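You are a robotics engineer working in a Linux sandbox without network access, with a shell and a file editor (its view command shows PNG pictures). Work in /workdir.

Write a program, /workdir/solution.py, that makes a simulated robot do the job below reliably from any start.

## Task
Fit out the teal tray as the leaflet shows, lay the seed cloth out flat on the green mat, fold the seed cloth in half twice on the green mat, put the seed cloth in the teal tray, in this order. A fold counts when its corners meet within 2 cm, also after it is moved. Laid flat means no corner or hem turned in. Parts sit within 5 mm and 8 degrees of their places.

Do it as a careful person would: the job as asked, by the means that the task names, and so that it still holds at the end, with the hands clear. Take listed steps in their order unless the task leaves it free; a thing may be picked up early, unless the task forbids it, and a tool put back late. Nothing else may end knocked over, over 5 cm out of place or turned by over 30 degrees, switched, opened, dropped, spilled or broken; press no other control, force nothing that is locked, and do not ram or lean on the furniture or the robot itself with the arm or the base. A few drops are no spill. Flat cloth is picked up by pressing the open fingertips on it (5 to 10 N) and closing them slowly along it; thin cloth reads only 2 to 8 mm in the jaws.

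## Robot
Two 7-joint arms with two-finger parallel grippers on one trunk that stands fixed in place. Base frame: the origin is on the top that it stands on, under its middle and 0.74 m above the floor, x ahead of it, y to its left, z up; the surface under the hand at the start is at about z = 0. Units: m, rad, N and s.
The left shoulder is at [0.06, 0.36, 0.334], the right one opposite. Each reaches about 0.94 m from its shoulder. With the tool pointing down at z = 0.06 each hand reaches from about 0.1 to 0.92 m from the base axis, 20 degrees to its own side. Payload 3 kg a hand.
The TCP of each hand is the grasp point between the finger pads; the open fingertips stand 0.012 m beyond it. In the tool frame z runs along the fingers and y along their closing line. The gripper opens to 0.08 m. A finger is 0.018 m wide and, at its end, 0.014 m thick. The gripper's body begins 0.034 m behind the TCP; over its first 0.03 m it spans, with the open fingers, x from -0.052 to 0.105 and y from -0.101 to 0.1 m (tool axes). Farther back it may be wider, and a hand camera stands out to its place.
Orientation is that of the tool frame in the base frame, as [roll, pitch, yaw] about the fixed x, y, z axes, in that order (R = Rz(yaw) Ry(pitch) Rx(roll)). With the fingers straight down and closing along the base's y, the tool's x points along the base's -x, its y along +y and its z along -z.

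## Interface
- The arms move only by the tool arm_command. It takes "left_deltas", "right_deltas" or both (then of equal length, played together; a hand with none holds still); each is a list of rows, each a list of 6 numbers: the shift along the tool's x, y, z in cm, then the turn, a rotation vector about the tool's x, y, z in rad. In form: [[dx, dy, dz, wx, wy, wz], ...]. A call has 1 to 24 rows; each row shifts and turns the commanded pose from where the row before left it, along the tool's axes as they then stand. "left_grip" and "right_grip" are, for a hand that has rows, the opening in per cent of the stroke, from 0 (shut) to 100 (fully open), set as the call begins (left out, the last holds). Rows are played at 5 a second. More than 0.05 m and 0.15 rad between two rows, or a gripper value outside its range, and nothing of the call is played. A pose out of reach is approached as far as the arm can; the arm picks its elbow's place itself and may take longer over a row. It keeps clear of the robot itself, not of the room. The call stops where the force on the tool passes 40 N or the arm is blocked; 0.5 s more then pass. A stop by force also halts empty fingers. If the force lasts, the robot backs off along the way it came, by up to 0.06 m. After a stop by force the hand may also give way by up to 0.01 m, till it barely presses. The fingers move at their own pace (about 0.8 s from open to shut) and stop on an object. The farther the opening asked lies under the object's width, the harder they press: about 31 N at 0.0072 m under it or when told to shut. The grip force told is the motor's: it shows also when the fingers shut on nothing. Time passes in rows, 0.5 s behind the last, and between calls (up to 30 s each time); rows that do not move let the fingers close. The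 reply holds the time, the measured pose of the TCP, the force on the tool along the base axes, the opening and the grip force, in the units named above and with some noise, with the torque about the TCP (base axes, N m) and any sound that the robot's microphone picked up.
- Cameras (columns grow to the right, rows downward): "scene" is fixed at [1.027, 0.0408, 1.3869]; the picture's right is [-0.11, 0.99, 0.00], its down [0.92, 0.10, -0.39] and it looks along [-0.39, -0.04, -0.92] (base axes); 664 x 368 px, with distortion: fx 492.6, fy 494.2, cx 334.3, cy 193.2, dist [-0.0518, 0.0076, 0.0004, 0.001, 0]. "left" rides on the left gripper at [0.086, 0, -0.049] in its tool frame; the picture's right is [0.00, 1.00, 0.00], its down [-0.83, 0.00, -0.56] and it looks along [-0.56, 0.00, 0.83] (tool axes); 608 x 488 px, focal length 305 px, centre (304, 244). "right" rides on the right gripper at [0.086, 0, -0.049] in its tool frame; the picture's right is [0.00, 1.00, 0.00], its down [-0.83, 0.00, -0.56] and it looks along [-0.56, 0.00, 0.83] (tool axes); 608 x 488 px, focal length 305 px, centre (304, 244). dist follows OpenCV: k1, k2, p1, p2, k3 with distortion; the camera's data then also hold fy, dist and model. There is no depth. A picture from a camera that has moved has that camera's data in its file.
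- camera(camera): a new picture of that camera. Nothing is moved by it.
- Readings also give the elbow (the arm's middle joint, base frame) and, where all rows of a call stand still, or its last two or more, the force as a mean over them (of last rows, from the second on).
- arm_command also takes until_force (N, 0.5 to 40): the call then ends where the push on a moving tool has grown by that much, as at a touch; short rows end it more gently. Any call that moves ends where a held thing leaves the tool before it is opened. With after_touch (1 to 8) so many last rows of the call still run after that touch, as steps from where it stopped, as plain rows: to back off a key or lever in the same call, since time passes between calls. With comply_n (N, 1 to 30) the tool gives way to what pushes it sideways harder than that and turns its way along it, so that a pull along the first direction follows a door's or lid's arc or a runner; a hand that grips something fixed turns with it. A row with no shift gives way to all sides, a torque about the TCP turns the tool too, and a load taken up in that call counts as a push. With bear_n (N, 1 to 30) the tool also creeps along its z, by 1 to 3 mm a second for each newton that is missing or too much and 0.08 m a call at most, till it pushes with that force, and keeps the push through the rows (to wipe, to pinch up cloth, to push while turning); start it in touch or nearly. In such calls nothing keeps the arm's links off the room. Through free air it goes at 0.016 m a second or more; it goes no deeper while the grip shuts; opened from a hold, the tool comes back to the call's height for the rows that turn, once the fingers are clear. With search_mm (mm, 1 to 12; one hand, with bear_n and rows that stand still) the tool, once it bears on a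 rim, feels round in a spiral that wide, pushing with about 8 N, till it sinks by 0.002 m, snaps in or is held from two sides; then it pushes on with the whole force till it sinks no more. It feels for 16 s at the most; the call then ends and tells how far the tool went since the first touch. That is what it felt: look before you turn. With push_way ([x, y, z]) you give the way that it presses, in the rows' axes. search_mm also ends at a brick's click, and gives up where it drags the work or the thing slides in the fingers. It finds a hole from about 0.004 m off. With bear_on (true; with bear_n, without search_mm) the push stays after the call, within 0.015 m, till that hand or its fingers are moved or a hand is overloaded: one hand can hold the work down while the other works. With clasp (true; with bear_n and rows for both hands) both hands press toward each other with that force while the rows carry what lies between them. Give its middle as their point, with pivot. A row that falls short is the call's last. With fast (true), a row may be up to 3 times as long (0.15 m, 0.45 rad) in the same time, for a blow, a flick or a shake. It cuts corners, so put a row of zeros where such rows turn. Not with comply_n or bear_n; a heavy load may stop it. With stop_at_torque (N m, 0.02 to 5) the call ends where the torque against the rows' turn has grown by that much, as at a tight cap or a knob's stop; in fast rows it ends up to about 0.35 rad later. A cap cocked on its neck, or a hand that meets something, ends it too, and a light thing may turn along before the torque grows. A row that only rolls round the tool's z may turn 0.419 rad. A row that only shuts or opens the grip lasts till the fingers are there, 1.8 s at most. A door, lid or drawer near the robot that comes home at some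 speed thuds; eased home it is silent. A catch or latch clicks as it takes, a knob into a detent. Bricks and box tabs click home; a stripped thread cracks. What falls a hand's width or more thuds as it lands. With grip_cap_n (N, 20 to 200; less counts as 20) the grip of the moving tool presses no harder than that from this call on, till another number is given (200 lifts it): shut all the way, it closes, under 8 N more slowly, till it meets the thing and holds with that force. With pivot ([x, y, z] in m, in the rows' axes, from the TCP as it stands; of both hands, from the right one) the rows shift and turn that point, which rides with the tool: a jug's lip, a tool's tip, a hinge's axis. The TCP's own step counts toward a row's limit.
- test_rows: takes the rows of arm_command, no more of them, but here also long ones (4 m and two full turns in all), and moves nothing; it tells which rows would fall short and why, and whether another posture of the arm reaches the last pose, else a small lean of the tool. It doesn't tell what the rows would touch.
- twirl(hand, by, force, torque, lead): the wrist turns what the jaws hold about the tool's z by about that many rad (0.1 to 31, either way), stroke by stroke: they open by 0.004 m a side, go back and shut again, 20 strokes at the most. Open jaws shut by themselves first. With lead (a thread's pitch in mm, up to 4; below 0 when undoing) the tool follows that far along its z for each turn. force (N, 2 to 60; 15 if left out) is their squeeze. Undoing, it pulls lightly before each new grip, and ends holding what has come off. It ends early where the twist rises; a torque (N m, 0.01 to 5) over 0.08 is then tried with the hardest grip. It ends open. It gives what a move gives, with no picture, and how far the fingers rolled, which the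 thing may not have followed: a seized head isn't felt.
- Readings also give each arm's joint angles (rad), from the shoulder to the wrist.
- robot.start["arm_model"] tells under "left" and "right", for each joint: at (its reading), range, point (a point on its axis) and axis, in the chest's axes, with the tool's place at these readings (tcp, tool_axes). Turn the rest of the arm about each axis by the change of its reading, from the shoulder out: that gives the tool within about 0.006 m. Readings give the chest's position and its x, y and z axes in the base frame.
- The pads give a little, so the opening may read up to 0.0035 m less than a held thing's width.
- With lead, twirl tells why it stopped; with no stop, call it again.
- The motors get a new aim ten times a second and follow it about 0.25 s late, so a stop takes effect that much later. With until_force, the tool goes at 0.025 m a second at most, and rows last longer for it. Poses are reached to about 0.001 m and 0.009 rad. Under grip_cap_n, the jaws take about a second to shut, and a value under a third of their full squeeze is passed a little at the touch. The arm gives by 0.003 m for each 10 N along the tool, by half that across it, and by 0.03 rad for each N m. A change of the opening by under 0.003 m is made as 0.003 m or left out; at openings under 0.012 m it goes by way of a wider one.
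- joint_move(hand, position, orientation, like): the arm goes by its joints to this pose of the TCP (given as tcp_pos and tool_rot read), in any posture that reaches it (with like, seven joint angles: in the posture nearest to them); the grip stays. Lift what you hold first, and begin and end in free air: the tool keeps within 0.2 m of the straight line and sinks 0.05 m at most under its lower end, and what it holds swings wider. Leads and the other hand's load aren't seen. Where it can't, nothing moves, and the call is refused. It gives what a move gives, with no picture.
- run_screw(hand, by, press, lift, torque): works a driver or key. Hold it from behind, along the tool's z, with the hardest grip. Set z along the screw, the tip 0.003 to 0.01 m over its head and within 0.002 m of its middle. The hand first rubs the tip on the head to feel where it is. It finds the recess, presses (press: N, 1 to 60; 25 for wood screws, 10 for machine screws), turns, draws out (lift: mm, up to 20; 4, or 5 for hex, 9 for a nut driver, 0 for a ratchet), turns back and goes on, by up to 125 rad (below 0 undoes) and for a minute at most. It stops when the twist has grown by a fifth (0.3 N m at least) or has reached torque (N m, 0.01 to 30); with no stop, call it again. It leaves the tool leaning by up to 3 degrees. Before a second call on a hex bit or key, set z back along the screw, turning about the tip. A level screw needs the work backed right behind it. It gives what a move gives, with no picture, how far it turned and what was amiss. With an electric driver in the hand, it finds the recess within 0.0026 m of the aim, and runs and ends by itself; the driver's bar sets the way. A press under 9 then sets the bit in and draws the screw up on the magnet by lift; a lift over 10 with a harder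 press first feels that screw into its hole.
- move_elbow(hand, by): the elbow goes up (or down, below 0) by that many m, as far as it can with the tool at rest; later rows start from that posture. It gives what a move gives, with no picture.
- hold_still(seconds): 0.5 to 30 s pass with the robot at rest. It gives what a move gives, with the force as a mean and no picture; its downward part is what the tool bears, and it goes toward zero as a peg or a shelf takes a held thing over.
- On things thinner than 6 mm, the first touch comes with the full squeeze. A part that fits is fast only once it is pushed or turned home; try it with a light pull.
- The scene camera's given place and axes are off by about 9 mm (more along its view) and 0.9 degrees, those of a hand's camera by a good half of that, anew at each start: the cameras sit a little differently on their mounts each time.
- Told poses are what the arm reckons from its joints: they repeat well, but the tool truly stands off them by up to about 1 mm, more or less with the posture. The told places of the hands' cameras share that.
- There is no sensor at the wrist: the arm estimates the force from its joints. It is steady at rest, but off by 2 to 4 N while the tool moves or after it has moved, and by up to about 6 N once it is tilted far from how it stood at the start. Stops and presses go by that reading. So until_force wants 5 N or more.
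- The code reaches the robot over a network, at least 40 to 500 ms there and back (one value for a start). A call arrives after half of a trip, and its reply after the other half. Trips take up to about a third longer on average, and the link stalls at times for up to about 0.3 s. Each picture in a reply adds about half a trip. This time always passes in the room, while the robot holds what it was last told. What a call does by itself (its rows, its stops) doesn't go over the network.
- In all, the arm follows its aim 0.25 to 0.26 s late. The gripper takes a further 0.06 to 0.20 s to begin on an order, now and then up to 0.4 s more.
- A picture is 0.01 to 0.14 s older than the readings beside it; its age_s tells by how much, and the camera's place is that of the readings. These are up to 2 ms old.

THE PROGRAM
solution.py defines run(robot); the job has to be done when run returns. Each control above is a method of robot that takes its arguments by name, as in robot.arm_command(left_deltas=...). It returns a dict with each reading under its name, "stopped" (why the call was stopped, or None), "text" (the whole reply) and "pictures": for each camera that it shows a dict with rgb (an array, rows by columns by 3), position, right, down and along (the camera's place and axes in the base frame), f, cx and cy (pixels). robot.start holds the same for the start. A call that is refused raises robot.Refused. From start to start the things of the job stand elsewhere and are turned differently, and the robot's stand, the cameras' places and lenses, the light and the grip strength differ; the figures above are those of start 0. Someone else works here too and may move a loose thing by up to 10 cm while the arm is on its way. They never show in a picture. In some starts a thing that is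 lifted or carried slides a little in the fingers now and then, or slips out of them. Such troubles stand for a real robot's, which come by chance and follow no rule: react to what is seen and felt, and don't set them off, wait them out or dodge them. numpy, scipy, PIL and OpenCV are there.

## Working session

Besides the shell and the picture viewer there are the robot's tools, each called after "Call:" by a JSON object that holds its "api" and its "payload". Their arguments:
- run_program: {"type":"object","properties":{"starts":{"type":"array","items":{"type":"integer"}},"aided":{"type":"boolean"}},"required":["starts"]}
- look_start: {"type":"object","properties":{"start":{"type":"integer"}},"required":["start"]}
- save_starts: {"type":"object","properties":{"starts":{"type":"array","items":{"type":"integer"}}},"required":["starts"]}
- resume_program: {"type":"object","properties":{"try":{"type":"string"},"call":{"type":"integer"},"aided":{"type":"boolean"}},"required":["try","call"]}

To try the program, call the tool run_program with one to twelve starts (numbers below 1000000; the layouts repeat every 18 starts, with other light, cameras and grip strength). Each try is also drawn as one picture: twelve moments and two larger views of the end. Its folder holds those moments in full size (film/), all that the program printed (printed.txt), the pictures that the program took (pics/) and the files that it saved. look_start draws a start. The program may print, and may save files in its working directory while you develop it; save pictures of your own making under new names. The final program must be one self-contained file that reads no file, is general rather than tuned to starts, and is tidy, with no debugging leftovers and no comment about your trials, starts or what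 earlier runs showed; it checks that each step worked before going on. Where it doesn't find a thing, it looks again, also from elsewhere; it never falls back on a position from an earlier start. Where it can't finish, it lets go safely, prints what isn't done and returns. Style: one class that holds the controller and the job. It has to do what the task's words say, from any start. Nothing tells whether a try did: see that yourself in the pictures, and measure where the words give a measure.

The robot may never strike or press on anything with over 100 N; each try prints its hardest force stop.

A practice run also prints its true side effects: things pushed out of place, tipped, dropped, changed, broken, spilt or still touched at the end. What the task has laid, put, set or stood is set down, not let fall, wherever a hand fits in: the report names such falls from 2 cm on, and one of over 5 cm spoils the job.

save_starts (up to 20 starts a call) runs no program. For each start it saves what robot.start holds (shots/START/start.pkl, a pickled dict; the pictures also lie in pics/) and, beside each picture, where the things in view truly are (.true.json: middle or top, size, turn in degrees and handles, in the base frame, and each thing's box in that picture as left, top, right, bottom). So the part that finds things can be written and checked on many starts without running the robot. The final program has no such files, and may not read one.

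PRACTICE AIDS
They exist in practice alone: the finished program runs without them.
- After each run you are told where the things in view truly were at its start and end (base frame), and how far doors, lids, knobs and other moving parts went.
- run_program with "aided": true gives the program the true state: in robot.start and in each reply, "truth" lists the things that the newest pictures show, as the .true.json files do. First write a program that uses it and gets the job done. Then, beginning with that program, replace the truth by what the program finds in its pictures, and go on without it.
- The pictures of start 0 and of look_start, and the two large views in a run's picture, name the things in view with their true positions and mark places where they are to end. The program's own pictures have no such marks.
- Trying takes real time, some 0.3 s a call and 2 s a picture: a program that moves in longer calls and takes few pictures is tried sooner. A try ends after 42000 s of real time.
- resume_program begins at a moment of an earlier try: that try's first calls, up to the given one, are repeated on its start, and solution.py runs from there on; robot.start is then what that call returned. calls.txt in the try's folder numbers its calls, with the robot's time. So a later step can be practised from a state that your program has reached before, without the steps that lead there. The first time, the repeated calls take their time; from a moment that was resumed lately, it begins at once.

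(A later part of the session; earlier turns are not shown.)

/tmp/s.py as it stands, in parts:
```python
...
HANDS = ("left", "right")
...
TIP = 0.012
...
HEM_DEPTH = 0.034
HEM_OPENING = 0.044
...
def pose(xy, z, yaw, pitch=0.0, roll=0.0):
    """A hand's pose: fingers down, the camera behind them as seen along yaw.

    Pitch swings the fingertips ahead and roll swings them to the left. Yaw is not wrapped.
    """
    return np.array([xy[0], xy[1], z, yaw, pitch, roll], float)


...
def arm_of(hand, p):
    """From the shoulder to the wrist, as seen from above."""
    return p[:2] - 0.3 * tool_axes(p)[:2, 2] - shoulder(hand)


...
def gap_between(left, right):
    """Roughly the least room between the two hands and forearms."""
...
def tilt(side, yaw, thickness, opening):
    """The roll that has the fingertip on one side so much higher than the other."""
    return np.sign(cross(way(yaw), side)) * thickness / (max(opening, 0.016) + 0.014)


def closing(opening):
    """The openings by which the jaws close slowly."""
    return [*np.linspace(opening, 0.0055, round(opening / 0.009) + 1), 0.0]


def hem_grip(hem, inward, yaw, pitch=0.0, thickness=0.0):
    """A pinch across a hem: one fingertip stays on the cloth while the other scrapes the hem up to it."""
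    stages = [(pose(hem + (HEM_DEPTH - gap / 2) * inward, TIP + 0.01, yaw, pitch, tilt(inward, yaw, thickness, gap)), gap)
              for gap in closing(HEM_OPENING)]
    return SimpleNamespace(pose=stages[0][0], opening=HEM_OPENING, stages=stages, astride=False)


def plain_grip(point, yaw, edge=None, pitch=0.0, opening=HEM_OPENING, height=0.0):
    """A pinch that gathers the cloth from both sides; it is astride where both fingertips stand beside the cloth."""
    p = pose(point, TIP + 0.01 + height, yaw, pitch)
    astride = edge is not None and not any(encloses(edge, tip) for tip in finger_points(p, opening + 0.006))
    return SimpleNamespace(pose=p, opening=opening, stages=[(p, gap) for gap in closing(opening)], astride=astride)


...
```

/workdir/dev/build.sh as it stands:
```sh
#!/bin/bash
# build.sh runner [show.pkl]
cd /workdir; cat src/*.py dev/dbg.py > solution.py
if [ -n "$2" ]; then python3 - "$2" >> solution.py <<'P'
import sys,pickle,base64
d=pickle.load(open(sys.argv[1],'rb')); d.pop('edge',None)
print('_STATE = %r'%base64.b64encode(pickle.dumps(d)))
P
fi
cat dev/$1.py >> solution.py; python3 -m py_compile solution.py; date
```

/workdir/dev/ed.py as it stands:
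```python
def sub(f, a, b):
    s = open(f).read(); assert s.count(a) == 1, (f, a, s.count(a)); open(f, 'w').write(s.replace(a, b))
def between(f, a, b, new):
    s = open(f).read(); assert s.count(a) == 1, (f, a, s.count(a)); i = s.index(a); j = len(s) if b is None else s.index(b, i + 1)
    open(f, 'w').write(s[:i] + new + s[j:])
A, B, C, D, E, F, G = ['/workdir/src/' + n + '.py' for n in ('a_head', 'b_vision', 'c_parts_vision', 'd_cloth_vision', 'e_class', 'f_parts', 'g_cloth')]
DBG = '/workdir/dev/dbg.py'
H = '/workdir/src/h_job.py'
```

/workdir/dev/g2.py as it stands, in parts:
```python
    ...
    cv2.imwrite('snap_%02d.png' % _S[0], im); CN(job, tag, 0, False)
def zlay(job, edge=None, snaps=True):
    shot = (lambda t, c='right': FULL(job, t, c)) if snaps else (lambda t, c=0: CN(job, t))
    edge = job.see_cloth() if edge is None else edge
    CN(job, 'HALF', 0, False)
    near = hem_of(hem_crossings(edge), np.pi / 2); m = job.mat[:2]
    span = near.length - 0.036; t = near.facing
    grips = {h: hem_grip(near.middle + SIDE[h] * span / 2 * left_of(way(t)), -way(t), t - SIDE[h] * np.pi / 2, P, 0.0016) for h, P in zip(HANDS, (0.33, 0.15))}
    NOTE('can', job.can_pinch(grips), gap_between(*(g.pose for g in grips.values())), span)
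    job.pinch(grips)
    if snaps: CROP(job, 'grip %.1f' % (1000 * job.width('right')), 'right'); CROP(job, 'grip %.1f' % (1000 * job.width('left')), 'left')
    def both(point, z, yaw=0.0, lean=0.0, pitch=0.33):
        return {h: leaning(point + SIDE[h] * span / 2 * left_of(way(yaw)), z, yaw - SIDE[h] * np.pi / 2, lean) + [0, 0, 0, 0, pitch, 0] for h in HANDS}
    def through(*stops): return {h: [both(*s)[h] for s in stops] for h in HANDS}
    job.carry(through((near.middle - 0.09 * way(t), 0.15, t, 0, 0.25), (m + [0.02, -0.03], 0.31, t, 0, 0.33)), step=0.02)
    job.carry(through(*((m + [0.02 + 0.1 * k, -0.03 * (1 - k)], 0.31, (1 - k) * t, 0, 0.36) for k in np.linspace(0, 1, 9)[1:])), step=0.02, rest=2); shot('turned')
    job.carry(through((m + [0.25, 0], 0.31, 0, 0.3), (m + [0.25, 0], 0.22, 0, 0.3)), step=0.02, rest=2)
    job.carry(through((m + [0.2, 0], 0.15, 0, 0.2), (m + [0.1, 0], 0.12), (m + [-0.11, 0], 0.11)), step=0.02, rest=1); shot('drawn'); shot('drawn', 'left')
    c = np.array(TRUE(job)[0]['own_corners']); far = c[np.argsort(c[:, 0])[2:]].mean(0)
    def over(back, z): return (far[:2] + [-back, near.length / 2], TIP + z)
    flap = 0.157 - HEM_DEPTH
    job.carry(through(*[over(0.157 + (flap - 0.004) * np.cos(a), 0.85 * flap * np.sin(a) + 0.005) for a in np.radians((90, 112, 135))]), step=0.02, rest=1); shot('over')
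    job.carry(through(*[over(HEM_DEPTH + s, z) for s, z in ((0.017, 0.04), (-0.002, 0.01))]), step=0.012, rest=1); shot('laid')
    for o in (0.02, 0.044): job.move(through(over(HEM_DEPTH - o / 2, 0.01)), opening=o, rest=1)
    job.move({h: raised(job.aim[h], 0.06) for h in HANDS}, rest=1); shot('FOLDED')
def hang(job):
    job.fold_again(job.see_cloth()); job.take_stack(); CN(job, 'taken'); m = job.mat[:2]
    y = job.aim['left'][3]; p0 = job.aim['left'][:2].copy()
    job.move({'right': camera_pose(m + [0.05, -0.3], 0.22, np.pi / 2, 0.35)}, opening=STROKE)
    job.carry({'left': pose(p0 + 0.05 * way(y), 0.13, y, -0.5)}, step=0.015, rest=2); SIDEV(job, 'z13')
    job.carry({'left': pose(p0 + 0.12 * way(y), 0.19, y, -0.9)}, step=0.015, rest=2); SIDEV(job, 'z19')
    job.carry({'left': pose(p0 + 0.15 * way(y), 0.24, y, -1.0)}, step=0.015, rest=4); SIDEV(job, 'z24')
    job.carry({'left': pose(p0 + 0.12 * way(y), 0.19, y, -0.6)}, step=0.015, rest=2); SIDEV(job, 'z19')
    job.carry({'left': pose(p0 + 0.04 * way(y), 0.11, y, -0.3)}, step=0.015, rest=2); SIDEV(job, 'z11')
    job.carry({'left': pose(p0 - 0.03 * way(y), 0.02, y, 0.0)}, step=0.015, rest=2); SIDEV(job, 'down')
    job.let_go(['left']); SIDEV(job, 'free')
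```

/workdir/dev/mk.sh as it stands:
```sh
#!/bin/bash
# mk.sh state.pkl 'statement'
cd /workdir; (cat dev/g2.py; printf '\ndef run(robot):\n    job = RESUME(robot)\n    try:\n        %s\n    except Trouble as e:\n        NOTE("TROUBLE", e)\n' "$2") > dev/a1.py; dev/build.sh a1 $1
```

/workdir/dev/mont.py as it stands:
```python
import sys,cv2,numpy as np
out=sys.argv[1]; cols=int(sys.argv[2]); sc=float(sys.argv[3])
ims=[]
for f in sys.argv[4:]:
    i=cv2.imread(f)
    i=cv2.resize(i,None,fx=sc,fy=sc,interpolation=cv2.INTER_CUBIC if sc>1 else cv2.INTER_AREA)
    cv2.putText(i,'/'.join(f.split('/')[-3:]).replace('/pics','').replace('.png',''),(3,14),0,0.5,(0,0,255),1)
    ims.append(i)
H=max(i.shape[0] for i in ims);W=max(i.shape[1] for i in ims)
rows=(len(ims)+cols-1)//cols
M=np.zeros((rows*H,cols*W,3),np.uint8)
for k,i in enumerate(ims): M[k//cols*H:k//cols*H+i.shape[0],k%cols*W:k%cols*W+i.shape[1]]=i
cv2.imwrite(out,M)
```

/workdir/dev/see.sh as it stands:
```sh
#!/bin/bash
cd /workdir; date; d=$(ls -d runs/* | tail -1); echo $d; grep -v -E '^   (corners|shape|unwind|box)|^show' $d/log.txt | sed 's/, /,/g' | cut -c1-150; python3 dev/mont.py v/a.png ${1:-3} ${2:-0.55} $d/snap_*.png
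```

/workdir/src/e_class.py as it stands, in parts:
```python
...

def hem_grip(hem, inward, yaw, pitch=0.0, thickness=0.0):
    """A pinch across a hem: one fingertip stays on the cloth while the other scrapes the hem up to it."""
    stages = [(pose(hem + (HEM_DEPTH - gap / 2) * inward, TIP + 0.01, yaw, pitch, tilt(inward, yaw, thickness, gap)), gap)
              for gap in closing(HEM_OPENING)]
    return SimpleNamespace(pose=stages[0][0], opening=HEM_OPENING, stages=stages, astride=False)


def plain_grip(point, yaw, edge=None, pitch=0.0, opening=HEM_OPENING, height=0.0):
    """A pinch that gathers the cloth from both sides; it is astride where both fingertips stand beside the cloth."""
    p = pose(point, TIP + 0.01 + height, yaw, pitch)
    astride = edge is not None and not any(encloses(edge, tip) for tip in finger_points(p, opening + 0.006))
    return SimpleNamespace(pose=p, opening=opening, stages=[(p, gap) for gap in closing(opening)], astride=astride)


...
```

View /workdir/v/a.png

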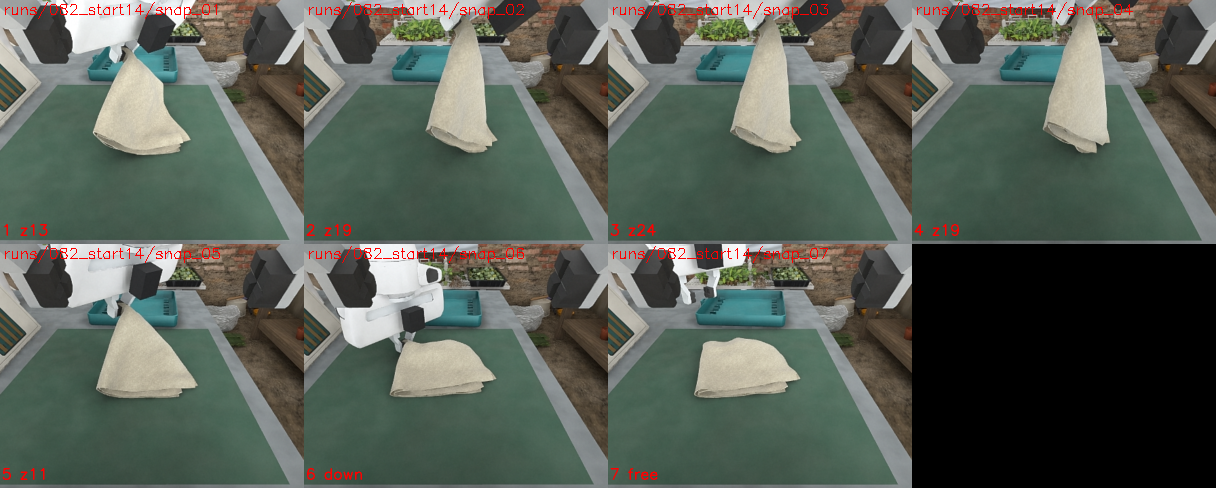

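```bash
cd /workdir; python3 - <<'EOF'
import sys; sys.path.insert(0,'dev')
from ed import *
between(E,'def hem_grip(','def plain_grip(','''def hem_grip(hem, inward, yaw, pitch=0.0, thickness=0.0, depth=HEM_DEPTH):
    """A pinch across a hem: one fingertip stays on the cloth while the other scrapes the hem up to it."""
    opening = depth + HEM_OPENING - HEM_DEPTH
    stages = [(pose(hem + (depth - gap / 2) * inward, TIP + 0.01, yaw, pitch, tilt(inward, yaw, thickness, gap)), gap)
              for gap in closing(opening)]
    return SimpleNamespace(pose=stages[0][0], opening=opening, stages=stages, astride=False)


''')
f='dev/g2.py'
sub(f,'def zlay(job, edge=None, snaps=True):','def zlay(job, edge=None, snaps=True, HEM_DEPTH=0.02, ZR=0.018):')
sub(f,'P, 0.0016) for','P, 0.0016, HEM_DEPTH) for')
sub(f,'0.15, t, 0, 0.25)','0.15, t, 0, 0.36)')
sub(f,'(-0.002, 0.01))','(-0.002, ZR))')
sub(f,'o / 2, 0.01))','o / 2, ZR))')
sub(f,"(m + [0.02, -0.03], 0.31, t, 0, 0.33)","(m + [0.02, 0.03], 0.32, t, 0, 0.38)")
sub(f,"-0.03 * (1 - k)], 0.31, (1 - k) * t, 0, 0.36)","0.03 * (1 - k)], 0.32, (1 - k) * t, 0, 0.38)")
between(f,'def hang(',None,'')
EOF
dev/mk.sh runs/077_start14/show_10.pkl 'zlay(job)'
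```

```text
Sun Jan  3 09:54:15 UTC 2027
```

Call:
{"api": "resume_program", "payload": {"try": "077_start14", "call": 159, "aided": true}}

```text
start 14: the program ran to its end; ended at 323 s after 30 calls; force stops 0; side effects: none; picture: runs/083_start14/film.png
truly, at the start (base frame, m): teal tray middle [0.507, 0.321, 0.016], turned 87.0 degrees; bamboo lath middle [0.511, -0.497, 0.011], turned 165.0 degrees; bamboo lath middle [0.546, -0.349, 0.022], turned 88.0 degrees; bamboo lath middle [0.548, -0.295, 0.022], turned 88.0 degrees; bamboo lath middle [0.549, -0.241, 0.022], turned 88.0 degrees; seed cloth middle [0.446, 0.018, 0.025], its own corners [[0.547, 0.01, 0.008], [0.459, 0.01, 0.001], [0.386, 0.028, 0.001], [0.476, -0.001, 0.039]], 16% lying open; green mat top [0.51, 0.005, 0.0], turned 90.0 degrees; teal tray top [0.514, 0.321, 0.016], turned 87.0 degrees; parts board middle [0.517, -0.321, 0.014], turned 88.0 degrees; leaflet middle [0.194, -0.019, 0.133], turned 93.0 degrees
truly, at the end (base frame, m): teal tray middle [0.507, 0.321, 0.016], turned 87.0 degrees; bamboo lath middle [0.511, -0.497, 0.011], turned 165.0 degrees; bamboo lath middle [0.546, -0.349, 0.022], turned 88.0 degrees; bamboo lath middle [0.548, -0.295, 0.022], turned 88.0 degrees; bamboo lath middle [0.549, -0.241, 0.022], turned 88.0 degrees; white seed label middle [0.379, -0.286, 0.049], turned 88.0 degrees; seed cloth middle [0.587, 0.087, 0.008], its own corners [[0.593, -0.063, 0.007], [0.697, 0.056, 0.008], [0.538, 0.072, 0.023], [0.66, 0.021, 0.001]], 36% lying open; green mat top [0.51, 0.005, 0.0], turned 90.0 degrees; parts board middle [0.517, -0.321, 0.014], turned 88.0 degrees
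```

```bash
cd /workdir; dev/see.sh 4 0.5 | grep -v ' l \[' | uniq
```

```text
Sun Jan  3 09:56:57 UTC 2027
runs/083_start14
   CN HALF [[613,-153,2],[615,-148,1],[613,168,1],[614,164,2]] pairs 4 5 all 321 0.009
can True 0.030912611478443982 0.11960538
 283.8 SHORT left [ 0.476  0.158  0.047  0.014  0.33  -0.036] off 22 [-0.2   0.38  0.49  2.48 -1.61  0.22  1.82] [0.247,0.3591,0.6011]  || left hand o
   CN grip 2.0 [[621,-140,1],[618,-143,1],[602,171,1],[598,151,15]] pairs 4 25 all 314 0.031
   CN grip 2.3 [[621,-140,1],[618,-143,1],[602,171,1],[598,150,15]] pairs 4 26 all 314 0.031
   CN turned [[633,-48,2],[619,69,1],[618,-13,193],[631,-55,303]] pairs 118 118 all 327 0.318
   CN drawn [[647,-70,7],[688,79,8],[459,-16,11],[400,-56,93]] pairs 109 155 all 329 0.109
   CN over [[595,-65,7],[692,56,8],[519,65,27],[605,22,83]] pairs 111 116 all 174 0.097
   CN laid [[593,-63,7],[697,56,8],[543,70,29],[651,22,13]] pairs 57 103 all 158 0.032
   CN FOLDED [[593,-63,7],[697,56,8],[538,72,23],[660,21,1]] pairs 51 108 all 161 0.032
```

View /workdir/v/a.png

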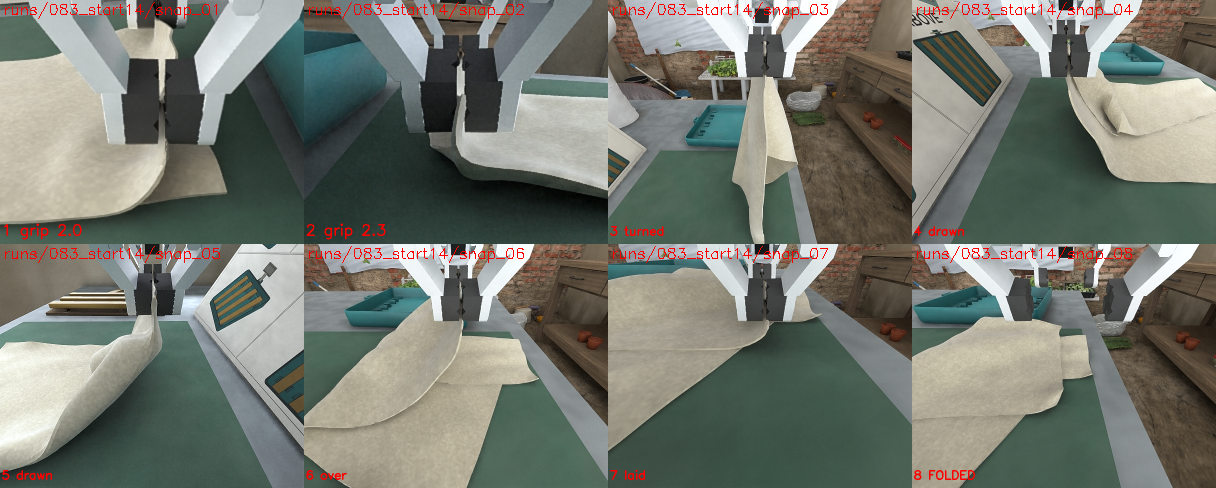

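```bash
cd /workdir; cat > /tmp/t.py <<'E'
import sys; sys.path.insert(0,'/tmp')
from s import *
# right end: right hand astride the front-right corner, left hand on the spine
for yl,yr,pl,pr,inl in ((0,2.36,0.33,0.3,0.03),(0,2.45,0.33,0.3,0.03),(0,2.45,0.2,0.35,0.03),(0,2.45,0.1,0.35,0.04),(-0.3,2.36,0.33,0.35,0.04),(-0.5,2.36,0.33,0.35,0.04),(-0.78,2.36,0.3,0.35,0.04),(-0.78,2.36,0.36,0.36,0.03)):
  o=[]
  for yc in (-0.095,-0.07,0.005,0.055, 0.055+0.27):
    L=pose((0.457+0.011,yc-0.157+inl),0.015,yl,pl); R=pose((0.615-0.014,yc-0.157+0.014),0.013,yr,pr)
    o.append((round(1000*gap_between(L,R)),*[round(float(np.linalg.norm(arm_of(h,p))),2) for h,p in zip(HANDS,(L,R))]))
  print(yl,yr,pl,pr,inl,o)
E
python3 /tmp/t.py
```

```text
0 2.36 0.33 0.3 0.03 [(20, 0.66, 0.61), (20, 0.64, 0.61), (20, 0.57, 0.62), (20, 0.53, 0.64), (20, 0.35, 0.77)]
0 2.45 0.33 0.3 0.03 [(26, 0.66, 0.61), (26, 0.64, 0.62), (26, 0.57, 0.63), (26, 0.53, 0.65), (26, 0.35, 0.78)]
0 2.45 0.2 0.35 0.03 [(15, 0.68, 0.62), (22, 0.66, 0.63), (22, 0.59, 0.64), (22, 0.55, 0.65), (22, 0.38, 0.78)]
0 2.45 0.1 0.35 0.04 [(11, 0.69, 0.62), (19, 0.66, 0.63), (20, 0.6, 0.64), (20, 0.57, 0.65), (20, 0.41, 0.78)]
-0.3 2.36 0.33 0.35 0.04 [(43, 0.63, 0.62), (43, 0.61, 0.62), (43, 0.54, 0.63), (43, 0.5, 0.65), (43, 0.34, 0.77)]
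-0.5 2.36 0.33 0.35 0.04 [(43, 0.62, 0.62), (43, 0.6, 0.62), (43, 0.53, 0.63), (43, 0.5, 0.65), (43, 0.34, 0.77)]
-0.78 2.36 0.3 0.35 0.04 [(39, 0.62, 0.62), (39, 0.59, 0.62), (39, 0.54, 0.63), (39, 0.5, 0.65), (39, 0.36, 0.77)]
-0.78 2.36 0.36 0.36 0.03 [(41, 0.61, 0.62), (41, 0.59, 0.62), (41, 0.53, 0.63), (41, 0.49, 0.65), (41, 0.34, 0.77)]
```

```bash
cd /workdir && wc -l src/*.py dev/g2.py && cat src/g_cloth.py
```

```text
  167 src/a_head.py
  167 src/b_vision.py
  161 src/c_parts_vision.py
  220 src/d_cloth_vision.py
  231 src/e_class.py
  333 src/f_parts.py
  425 src/g_cloth.py
   49 src/h_job.py
   44 dev/g2.py
 1797 total

    # ------------------------------------------------------------ handling the cloth

    def watch_pose(self, hand):
        return camera_pose(self.mat[:2] + [0.0, 0.2 * SIDE[hand]], 0.41, -SIDE[hand] * np.pi / 2, -0.05)

    def rest_pose(self, hand):
        return pose(self.mat[:2] + [-0.05, 0.38 * SIDE[hand]], 0.3, -SIDE[hand] * np.pi / 2)

    def apart(self, hand, p=None):
        """A pose above a low one, and to the hand's own side of it: the way on which two hands pass each other."""
        p = self.aim[hand] if p is None else p
        return pose(p[:2] + [0.0, 0.1 * SIDE[hand]], 0.22, *p[3:]) if p[2] < 0.2 else p

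    def see_cloth(self):
        self.move({hand: [self.apart(hand), self.watch_pose(hand)] for hand in HANDS}, opening=STROKE)
        views = [self.look(hand) for hand in HANDS]
        self.unwind()
        self.leaflet = locate_leaflet(views, self.mat) or self.leaflet
        edge = cloth_outline(views, self.mat, self.leaflet)
        if edge is None:
            raise Trouble("the cloth was not found")
        return edge

    def can_press(self, hand, p, opening):
        on_table = np.abs(p[1] - self.mat[1]) < 0.2 and p[0] < self.mat[0] + 0.2
        return (on_table and in_reach(hand, p) and np.linalg.norm(p[:2] - shoulder(hand)) > STIFF_RANGE
                and self.room_at(p, opening) > 0.003)

    def can_pinch(self, grips):
        """Whether both hands can make their pinches at once."""
        gap = min(gap_between(*(grips[hand].stages[k][0] for hand in HANDS)) for k in (0, -1))
        return gap > 0.015 and all(self.can_press(hand, grip.pose, grip.opening) for hand, grip in grips.items())

    def grips_at(self, hand, edge, tip):
        """The ways in which a hand can pinch a tip of the cloth, each with a cost."""
        grips = []
        for sign in (1, -1):
            near, hem, far = edge[(tip.index + sign * np.array([4, 10, 22])) % len(edge)]
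            inward = sign * left_of(unit(far - near))
            width = chord(edge, hem, inward)
            for yaw in heading(far - near) + np.pi * np.arange(-2, 3):
                grips.append((0.0, hem_grip(hem, inward, yaw) if width > 0.03 else
                              plain_grip(hem + inward * width / 2, yaw, edge)))
        for yaw in heading(tip.inward) + np.pi * np.arange(-2, 3):
            grips.append((0.5 * (tip.angle > 75), plain_grip(tip.point + 0.022 * tip.inward, yaw, edge)))
        return [(cost + sum(0.6 for p in self.misses if np.linalg.norm((p - grip.pose)[:4] * [1, 1, 0, 0.03]) < 0.012), grip)
                for cost, grip in grips if self.can_press(hand, grip.pose, grip.opening)]

    def press(self, poses, force):
        """Bring the fingertips down from just above their poses until they press on the cloth."""
        self.move(poses, step=0.013)
        self.stay(poses, 6, bear_n=force)
        LOG('pressed', self)

    def gather(self, grips, force):
        """Press the open fingertips on the cloth, close them slowly along it and lift a little."""
        pressing = {hand: grip for hand, grip in grips.items() if not grip.astride}
        for hand in grips.keys() - pressing.keys():
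            self.lower(hand, raised(grips[hand].pose, -0.0088), 0.008)
            for _, gap in grips[hand].stages[1:]:
                self.stay([hand], 1, opening=gap)
        if pressing:
            self.press({hand: grip.pose for hand, grip in pressing.items()}, force)
        for stage in zip(*(grip.stages[1:] for grip in pressing.values())):
            if self.move({hand: pose(p, self.aim[hand][2], *p[3:]) for hand, (p, _) in zip(pressing, stage)}, step=0.0112, rest=1,
                         bear_n=force, **{hand + "_grip": 100 * gap / STROKE for hand, (_, gap) in zip(pressing, stage)}):
                break
        LOG('pinch', self)
        self.move({hand: raised(self.aim[hand], 0.015) for hand in grips}, opening=0.0, rest=1)
        LOG('lifted', self)

    def pinch(self, grips, least=0.0008, tries=1, helped=False):
        """Pinch the cloth up with one hand or both; returns whether they hold enough of it.

        A hand that has no grip to make is taken out of the way, unless it helps.
        """
        paths = {} if helped else {hand: [self.rest_pose(hand)] * 2 for hand in HANDS}
        paths.update({hand: [self.apart(hand, grip.pose), raised(grip.pose, 0.12)] for hand, grip in grips.items()})
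        self.move(paths)
        missed = grips
        for _ in range(tries):
            self.move({hand: raised(grip.pose, 0.025) for hand, grip in missed.items()}, rest=1,
                      **{hand + "_grip": 100 * grip.opening / STROKE for hand, grip in missed.items()})
            if any(np.linalg.norm((self.aim[hand] - grip.pose)[:2]) > 0.006 for hand, grip in missed.items()):
                NOTE('   NOT THERE')
                break
            self.gather(missed, 8)
            missed = {hand: grip for hand, grip in grips.items() if self.width(hand) < least}
            if not missed:
                return True
        self.misses += [grip.pose for grip in missed.values()]
        self.let_go(grips)
        return False

    def let_go(self, hands, lift=0.1):
        self.stay(hands, 1, opening=0.03)
        self.move({hand: raised(self.aim[hand], lift) for hand in hands}, rest=1)

    def sweep(self, hem, outward):
        """Smooth a hem out to a point: one finger pins the cloth while the opening jaws slide the other over it."""
        options = [(abs(yaw - self.aim[hand][3]) + 8 * np.linalg.norm(hem - self.aim[hand][:2]), hand, stroke_to(hem, outward, yaw))
                   for hand in HANDS for yaw in heading(outward) + np.pi * np.arange(-2.5, 3)]
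        options = [(cost, hand, stroke) for cost, hand, stroke in options if all(self.can_press(hand, *stage) for stage in stroke)]
        if not options:
            NOTE('   no sweep', hem, outward)
            return
        _, hand, stroke = min(options, key=lambda option: option[0])
        start = stroke[0][0]
        self.rise([OTHER[hand]])
        self.move({OTHER[hand]: self.rest_pose(OTHER[hand])})
        self.move({hand: [pose(self.aim[hand], max(self.aim[hand][2], 0.12), *self.aim[hand][3:]), raised(start, 0.1), raised(start, 0.035)]}, opening=0.0)
        self.press({hand: raised(start, 0.009)}, 6)
        for p, opening in stroke[1:]:
            self.move({hand: pose(p, self.aim[hand][2], *p[3:])}, step=0.0135, rest=1, opening=opening, bear_n=6)
        LOG('swept', self, [hand])
        self.move({hand: raised(self.aim[hand], 0.04)}, rest=1)

    # ------------------------------------------------------------ laying the cloth flat

    def choose_tip(self, edge):
        """The grip for one hand on the tip that sticks out most."""
        options = [(cost - 12 * np.linalg.norm(tip.point - edge.mean(0)) - 4 * tip.point[0] + 0.01 * tip.angle
                    + 0.4 * (way(grip.pose[3]) @ tip.inward < 0) + 0.1 * abs(grip.pose[3] + SIDE[hand] * 2.3)
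                    - 6 * SIDE[hand] * self.mat[1], hand, grip)
                   for tip in cloth_tips(edge) for hand in HANDS for cost, grip in self.grips_at(hand, edge, tip)]
        if not options:
            raise Trouble("no part of the cloth can be reached")
        _, hand, grip = min(options, key=lambda option: option[0])
        return {hand: grip}

    def choose_pair(self, edge, held):
        """The grips for both hands on the most promising two tips, or None."""
        pairs = [(pair_worth(edge, a, b, held), a, b) for a, b in combinations(cloth_tips(edge), 2)]
        best, choice = 0.25, None
        for worth, a, b in sorted(pairs, key=lambda pair: -pair[0]):
            for on_left, on_right in ((a, b), (b, a)) if worth > best else ():
                swing = wrap(np.pi / 2 - heading(on_left.point - on_right.point))
                for (cost_l, left), (cost_r, right) in product(self.grips_at("left", edge, on_left),
                                                               self.grips_at("right", edge, on_right)):
                    askew = abs(left.pose[3] + swing + np.pi / 2) + abs(right.pose[3] + swing - np.pi / 2)
                    score = worth - 0.3 * (cost_l + cost_r) - 0.07 * askew - 0.03 * abs(swing)
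                    if score > best and abs(swing) < 2.0 and self.can_pinch({"left": left, "right": right}):
                        best, choice = score, {"left": left, "right": right}
        return choice

    def whole_hem(self, shape):
        """The grips for both hands near the ends of a straight hem of full length, or None."""
        options = []
        for k, order, insets in product(range(4), (1, -1), product((0.02, 0.035, 0.05, 0.065), repeat=2)):
            along, length = unit(shape.sides[k]), shape.lengths[k]
            swing = wrap(np.pi / 2 - heading(order * along))
            askew = np.abs(unit(shape.sides[[k - 1, (k + 1) % 4]]) @ along).sum()
            if abs(length - CLOTH) < 0.018 and shape.dents[k][0] < 0.02 and askew < 0.45 and abs(swing) < 2.0:
                grips = {hand: hem_grip(shape.corners[k] + (length / 2 + order * SIDE[hand] * (length / 2 - inset)) * along,
                                        left_of(along), -swing - SIDE[hand] * np.pi / 2) for hand, inset in zip(HANDS, insets)}
                options.append((askew + 0.2 * abs(swing) + 5 * sum(insets), grips))
        return next((grips for _, grips in sorted(options, key=lambda option: option[0]) if self.can_pinch(grips)), None)

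    def trail(self, hand):
        """Let the cloth hang from one hand, and trail it across the mat; returns where it was let go."""
        side, mat = SIDE[hand], self.mat[:2]
        yaw = -side * 2.6
        self.move({OTHER[hand]: self.rest_pose(OTHER[hand])})
        start, end = mat + [0.18, 0.16 * side], mat + [-0.08, -0.15 * side]
        self.carry({hand: [raised(self.aim[hand], 0.04), pose(mat, 0.3, yaw), leaning(start, 0.43, yaw, 0.25)]}, rest=3)
        self.carry({hand: [pose(end + 0.15 * (start - end), 0.05, yaw), pose(end, 0.028, -side * np.pi)]}, step=0.03)
        self.let_go([hand])
        return [end]

    def spread(self):
        """Let the cloth hang taut between both hands, and draw it on to the mat; returns where it was let go.

        It is drawn in over the table's edge, which keeps the trailing hem from tucking under.
        """
        left, right = self.aim["left"], self.aim["right"]
        middle, span = (left[:2] + right[:2]) / 2, np.linalg.norm(left[:2] - right[:2])
        start = heading(left - right)
        swing = wrap(np.pi / 2 - start)
        askew = {hand: np.clip(self.aim[hand][3] + swing + SIDE[hand] * np.pi / 2, -1.5, 1.5) for hand in HANDS}

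        def line(ahead, z, width, share, lean=0.0):
            return {hand: leaning(self.mat[:2] + [ahead, SIDE[hand] * width / 2], z,
                                  share * askew[hand] - SIDE[hand] * np.pi / 2, lean) for hand in HANDS}

        share = next((k for k in (1.0, 0.7, 0.4) if gap_between(*line(0.0, 0.4, span, k).values()) > 0.03), 0.0)
        top = line(0.03, 0.38, span, share)
        self.carry({hand: [pose(middle + k * (self.mat[:2] + [0.03, 0.0] - middle) + SIDE[hand] * span / 2 * way(start + k * swing),
                                0.03 + 0.35 * k ** 0.7, self.aim[hand][3] + k * (top[hand][3] - self.aim[hand][3]))
                           for k in (0.03, 0.25, 0.5, 0.75, 1.0)] for hand in HANDS})
        LOG('up', self)
        self.carry(line(0.03, 0.38, 1.4 * CLOTH, share), step=0.01, until_force=5)
        LOG('stretched', self)
        span = min(self.aim["left"][1] - self.aim["right"][1] - 0.005, CLOTH + 0.015)
        ends = product(np.arange(-0.105 if span < CLOTH else -0.045, -0.04, 0.005), (0.0, -0.15, -0.3))
        end, lean = next(((ahead, lean) for ahead, lean in ends
                          if min(map(self.room_at, line(ahead, 0.018, span, share, lean).values())) > 0.008), (-0.04, 0.0))
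        self.carry(line(0.25, 0.34, span, share, 0.35), step=0.025, rest=2)
        self.carry({hand: [line(ahead, z, span, share, tilt)[hand]
                           for ahead, z, tilt in ((0.25, 0.24, 0.35), (0.2, 0.17, 0.35), (end + 0.06, 0.045, 0.0))]
                    for hand in HANDS}, step=0.025)
        self.carry(line(end, 0.018, span, share, lean), step=0.015)
        LOG('laid', self)
        held = [self.aim[hand][:2] for hand in HANDS]
        self.let_go(HANDS, 0.13)
        return held

    def smooth(self, edge):
        """Sweep out the rolled hems and corners of an open cloth, as long as that helps; returns its outline after that."""
        tried, areas = [], []
        for _ in range(SWEEPS):
            shape = shape_of(edge)
            areas.append(shape.area)
            flaws = [(hem, outward) for hem, outward in flaws_of(shape)
                     if not any(np.linalg.norm(hem - old) < 0.06 and outward @ old_way > 0.9 for old, old_way in tried)]
            if not flaws or not is_open(shape) or lies_flat(shape) or (len(areas) > 4 and areas[-1] < areas[-5] + 0.01):
                break
            SHOW(self, edge, {'left': stroke_to(*flaws[0], heading(flaws[0][1]) + np.pi / 2)[-1][0]}, 'sweep')
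            tried.append(flaws[0])
            self.sweep(*flaws[0])
            edge = self.see_cloth()
        return edge

    def lay_flat(self):
        """Open the cloth out pass by pass; returns its outline once it lies flat."""
        held, areas = [], []
        for _ in range(PASSES):
            edge = self.smooth(self.see_cloth())
            shape = shape_of(edge)
            if lies_flat(shape):
                SHOW(self, edge, {}, 'FLAT')
                return edge
            areas.append(shape.area)
            stuck = len(areas) > 7 or (len(areas) > 3 and max(areas[-4:]) < min(0.65, areas[-4] + 0.05))
            grips = self.whole_hem(shape) if shape.area > 0.7 and not stuck and not self.misses else None
            grips = grips or (self.choose_pair(edge, held) if shape.area > 0.19 and not stuck else None)
            grips = grips or self.choose_tip(edge)
            SHOW(self, edge, {h: g.pose for h, g in grips.items()})
            if not self.pinch(grips):
                continue
            self.misses = []
            try:
                held = self.spread() if len(grips) == 2 else self.trail(*grips)
            except Trouble:
                LOG('slip', self)
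                held = self.recover_cloth()
            if len(held) < 2:
                areas = []
        raise Trouble("the cloth would not lie flat")

    def recover_cloth(self):
        """After a slip or a stop, trail the cloth out with a hand that still holds it."""
        holding = sorted((hand for hand in HANDS if self.holds(hand) and self.width(hand) < 0.02), key=self.width)
        if holding:
            self.stay([hand for hand in HANDS if hand != holding[0]], 1, opening=STROKE)
            with suppress(Trouble):
                return self.trail(holding[0])
        self.let_go(HANDS)
        return []

    # ------------------------------------------------------------ folding the cloth

    def fold_once(self, edge):
        """Lift the cloth by both ends of its middle line till the halves hang together, and draw it on to the mat.

        Where the cloth is out of square, the line is turned to bring its corners nearer together.
        Returns whether the hands got hold of it.
        """
        corners = hem_crossings(edge)
        left, right = (hem_of(corners, SIDE[hand] * np.pi / 2).middle for hand in HANDS)
        middle, line = (left + right) / 2, heading(left - right) + 0.7 * skew_of(edge) / CLOTH
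        reach = (edge[np.abs(cross(way(line), edge - middle)) < 0.015] - middle) @ way(line)
        middle, span = middle + (reach.max() + reach.min()) / 2 * way(line), np.ptp(reach) - 0.04

        def through(*stops):
            return {hand: [leaning(self.mat[:2] + [ahead, SIDE[hand] * span / 2], z, -SIDE[hand] * np.pi / 2, lean)
                           for ahead, z, lean in stops] for hand in HANDS}

        grips = {hand: plain_grip(middle + SIDE[hand] * span / 2 * way(line), line - np.pi * (hand == "left")) for hand in HANDS}
        SHOW(self, edge, {h: g.pose for h, g in grips.items()}, 'fold')
        if not self.can_pinch(grips):
            raise Trouble("the cloth lies out of reach for the first fold")
        if not self.pinch(grips, tries=3):
            return False
        CN(self, 'pinched')
        self.carry({hand: raised(self.aim[hand], 0.06) for hand in HANDS}, step=0.015)
        self.carry(through((0.12, 0.2, 0.0), (0.25, 0.19, 0.3), (0.25, 0.11, 0.3)), step=0.02, rest=2)
        CN(self, 'up')
        self.carry(through((0.2, 0.075, 0.3), (0.02, 0.035, 0.0), (-0.035, 0.022, 0.0)), step=0.015)
        CN(self, 'laid')
        self.let_go(HANDS)
        return True

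    def fold_again(self, edge):
        """Lift the folded cloth by the middles of its spine and of its open hems, turn it and draw it on to the mat.

        The left hand raises the spine first. That arches both layers, so that the right hand gathers both.
        Returns whether the hands got hold of it.
        """
        spine, hems = (hem_of(hem_crossings(edge), facing).middle for facing in (np.pi, 0.0))
        line = heading(hems - spine)
        left = plain_grip(spine + 0.011 * way(line), line, pitch=0.3)
        right = plain_grip(hems - 0.025 * way(line), line + np.pi, pitch=0.32, opening=WIDE_OPENING, height=0.002)
        SHOW(self, edge, {'left': left.pose, 'right': right.pose}, 'fold')
        if not (self.can_press("left", left.pose, left.opening) and self.can_press("right", right.pose, right.opening)):
            raise Trouble("the cloth lies out of reach for the second fold")
        if not self.pinch({"left": left}, tries=3):
            return False
        self.carry({"left": pose(left.pose, 0.045, line, 0.42)}, step=0.015, rest=1)
        if not self.pinch({"right": right}, FOUR_LAYERS, tries=3, helped=True):
            self.move({"left": left.pose}, step=0.015)
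            self.let_go(["left"])
            return False
        CN(self, 'pinched')
        span = np.linalg.norm((self.aim["left"] - self.aim["right"])[:2])
        middle, turn = left.pose[:2] + span / 2 * way(line), line + np.pi / 2
        gathered = (right.opening + 0.008 - left.opening) / 2

        def both(point, z, yaw, pitch, lean=0.0, lying=0.0):
            poses = {hand: leaning(point + SIDE[hand] * span / 2 * left_of(way(yaw)), z, yaw - SIDE[hand] * np.pi / 2, lean)
                     + [0, 0, 0, 0, pitch, 0] for hand in HANDS}
            poses["left"][:3] += gathered * np.array([-lying, 0.0, 1 - lying])
            return poses

        def through(*stops):
            return {hand: [both(*stop)[hand] for stop in stops] for hand in HANDS}

        def ahead(by):
            return self.mat[:2] + [by, 0.0]

        self.carry(through((middle, 0.1, turn, 0.4), (middle, 0.17, turn, 0.4)), step=0.015, rest=1)
        self.carry(through(*((middle + k * (ahead(0.12) - middle), 0.17, (1 - k) * turn, 0.4) for k in np.linspace(0, 1, 9)[1:])),
                   step=0.02, rest=3)
        CN(self, 'turned')
        self.carry(through((ahead(0.25), 0.17, 0.0, 0.2, 0.3), (ahead(0.25), 0.095, 0.0, 0.2, 0.3)), step=0.02, rest=2)
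        self.carry(through((ahead(0.2), 0.065, 0.0, 0.2, 0.4, 0.3), (ahead(0.04), 0.035, 0.0, 0.2, 0.45, 0.8),
                           (ahead(-0.015), 0.028, 0.0, 0.2, 0.45, 1.0)), step=0.015)
        LOG('laid', self); CN(self, 'laid')
        self.let_go(HANDS)
        return True

    def fold(self, edge):
        """Fold the flat cloth twice; its middle ends as the rear left corner."""
        NOTE('   skew %.1f' % (1000 * skew_of(edge)))
        for folds, make in ((1, self.fold_once), (2, self.fold_again)):
            for _ in range(GIVE_UP):
                made = make(edge)
                edge = self.see_cloth()
                CN(self, 'FOLDED' if made else 'MISSED', 0, False)
                if made:
                    break
            if not is_folded(edge, folds):
                SHOW(self, edge, {}, 'BAD')
                raise Trouble("a fold did not come out square")

    # ------------------------------------------------------------ putting the cloth in the tray

    def take_stack(self):
        """Take the folded cloth by its closed corner, which points to the left and the rear."""
        for _ in range(GIVE_UP):
            edge = self.see_cloth()
            corners = hem_crossings(edge)
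            corner = corners[np.argmax(corners @ way(2.0))]
            inward = unit(corners.mean(0) - corner)
            grip = plain_grip(corner + 0.02 * inward, heading(inward), edge, opening=WIDE_OPENING)
            SHOW(self, edge, {'left': grip.pose}, 'take')
            if self.room_at(grip.pose, grip.opening) > 0.003 and self.pinch({"left": grip}, 0.002):
                return
        raise Trouble("the folded cloth could not be picked up")

    def stow(self):
        """Draw the folded cloth over the rim and into the tray, its closed corner first."""
        def in_tray(x, y, z, yaw):
            return beside(self.tray, (x, y), z) + [0, 0, 0, yaw, 0, 0]

        for _ in range(GIVE_UP):
            self.see_tray("left")
            self.take_stack()
            CN(self, 'taken')
            self.carry({"left": [raised(self.aim["left"], 0.01), in_tray(0.06, -0.16, 0.065, -1.5)]}, step=0.015, rest=1)
            if self.tray_stayed("left"):
                break
            self.let_go(["left"])
        else:
            raise Trouble("the tray would not stay in its place")
        CN(self, 'near', 0, False)
        self.carry({"left": [in_tray(0.09, -0.05, 0.07, -1.6), in_tray(0.03, -0.012, 0.07, -0.9), in_tray(-0.052, 0.066, 0.07, -0.78)]},
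                   step=0.015, rest=1)
        LOG('stowed', self, ['left']); CN(self, 'stowed')
        self.let_go(["left"])
        edge = self.see_cloth_in_tray()
        CN(self, 'END', 0, False); self._views = self._views[-1:] * 2; SHOW(self, edge, {}, 'end', 0.25)
        if edge is None or np.abs((edge - self.tray[:2]) @ turned(self.tray[3])[:2, :2]).max() > TRAY[0] / 2 - 0.008:
            raise Trouble("the cloth does not lie within the tray")
        NOTE('   in tray', is_folded(edge, 2), np.round(1000 * (hem_crossings(edge) - self.tray[:2]) @ turned(self.tray[3])[:2, :2]).tolist())

    def see_cloth_in_tray(self):
        """The outline of what lies of the cloth over the tray, or None."""
        self.move({"left": self.aim["left"]}, opening=STROKE)
        self.see_tray("left")
        self.travel("left", camera_pose(beside(self.tray, (0.0, 0.02), 0.0), 0.3, self.tray[3] - np.pi / 2, -0.3))
        return outline_in_tray(self.look("left"), self.tray)

    def unfold(self):
        """Take the cloth by its top layer, wherever it lies, and trail it out on the mat."""
        if any(0.0008 < self.width(hand) < 0.02 for hand in HANDS) and self.recover_cloth():
            return
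        for attempt in range(GIVE_UP):
            edge = self.see_cloth_in_tray()
            if edge is not None and area_of(edge) > 0.012:
                seat = min(SLOTS[1:3], key=lambda slot: abs(slot + 0.026 - cross(way(self.tray[3]), edge.mean(0) - self.tray[:2])))
                hand, place = "left", beside(self.tray, (0.04 - 0.02 * attempt, seat), 0.0)
                grip = plain_grip(place, self.tray[3] - np.pi / 2)
                grip.pose[2] += TRAY_FLOOR + LATH[2] + 0.006
            else:
                edge = self.see_cloth()
                corner = edge[np.argmax(edge @ way(-np.pi / 4))]
                hand, place = "right", corner + (0.04 + 0.015 * attempt) * unit(edge.mean(0) - corner)
                grip = plain_grip(place, np.pi / 2)
                if not self.can_press(hand, grip.pose, grip.opening):
                    return
            if self.pinch({hand: grip}):
                self.move({hand: raised(self.aim[hand], 0.2)}, step=0.025)
                self.recover_cloth()
                return
```

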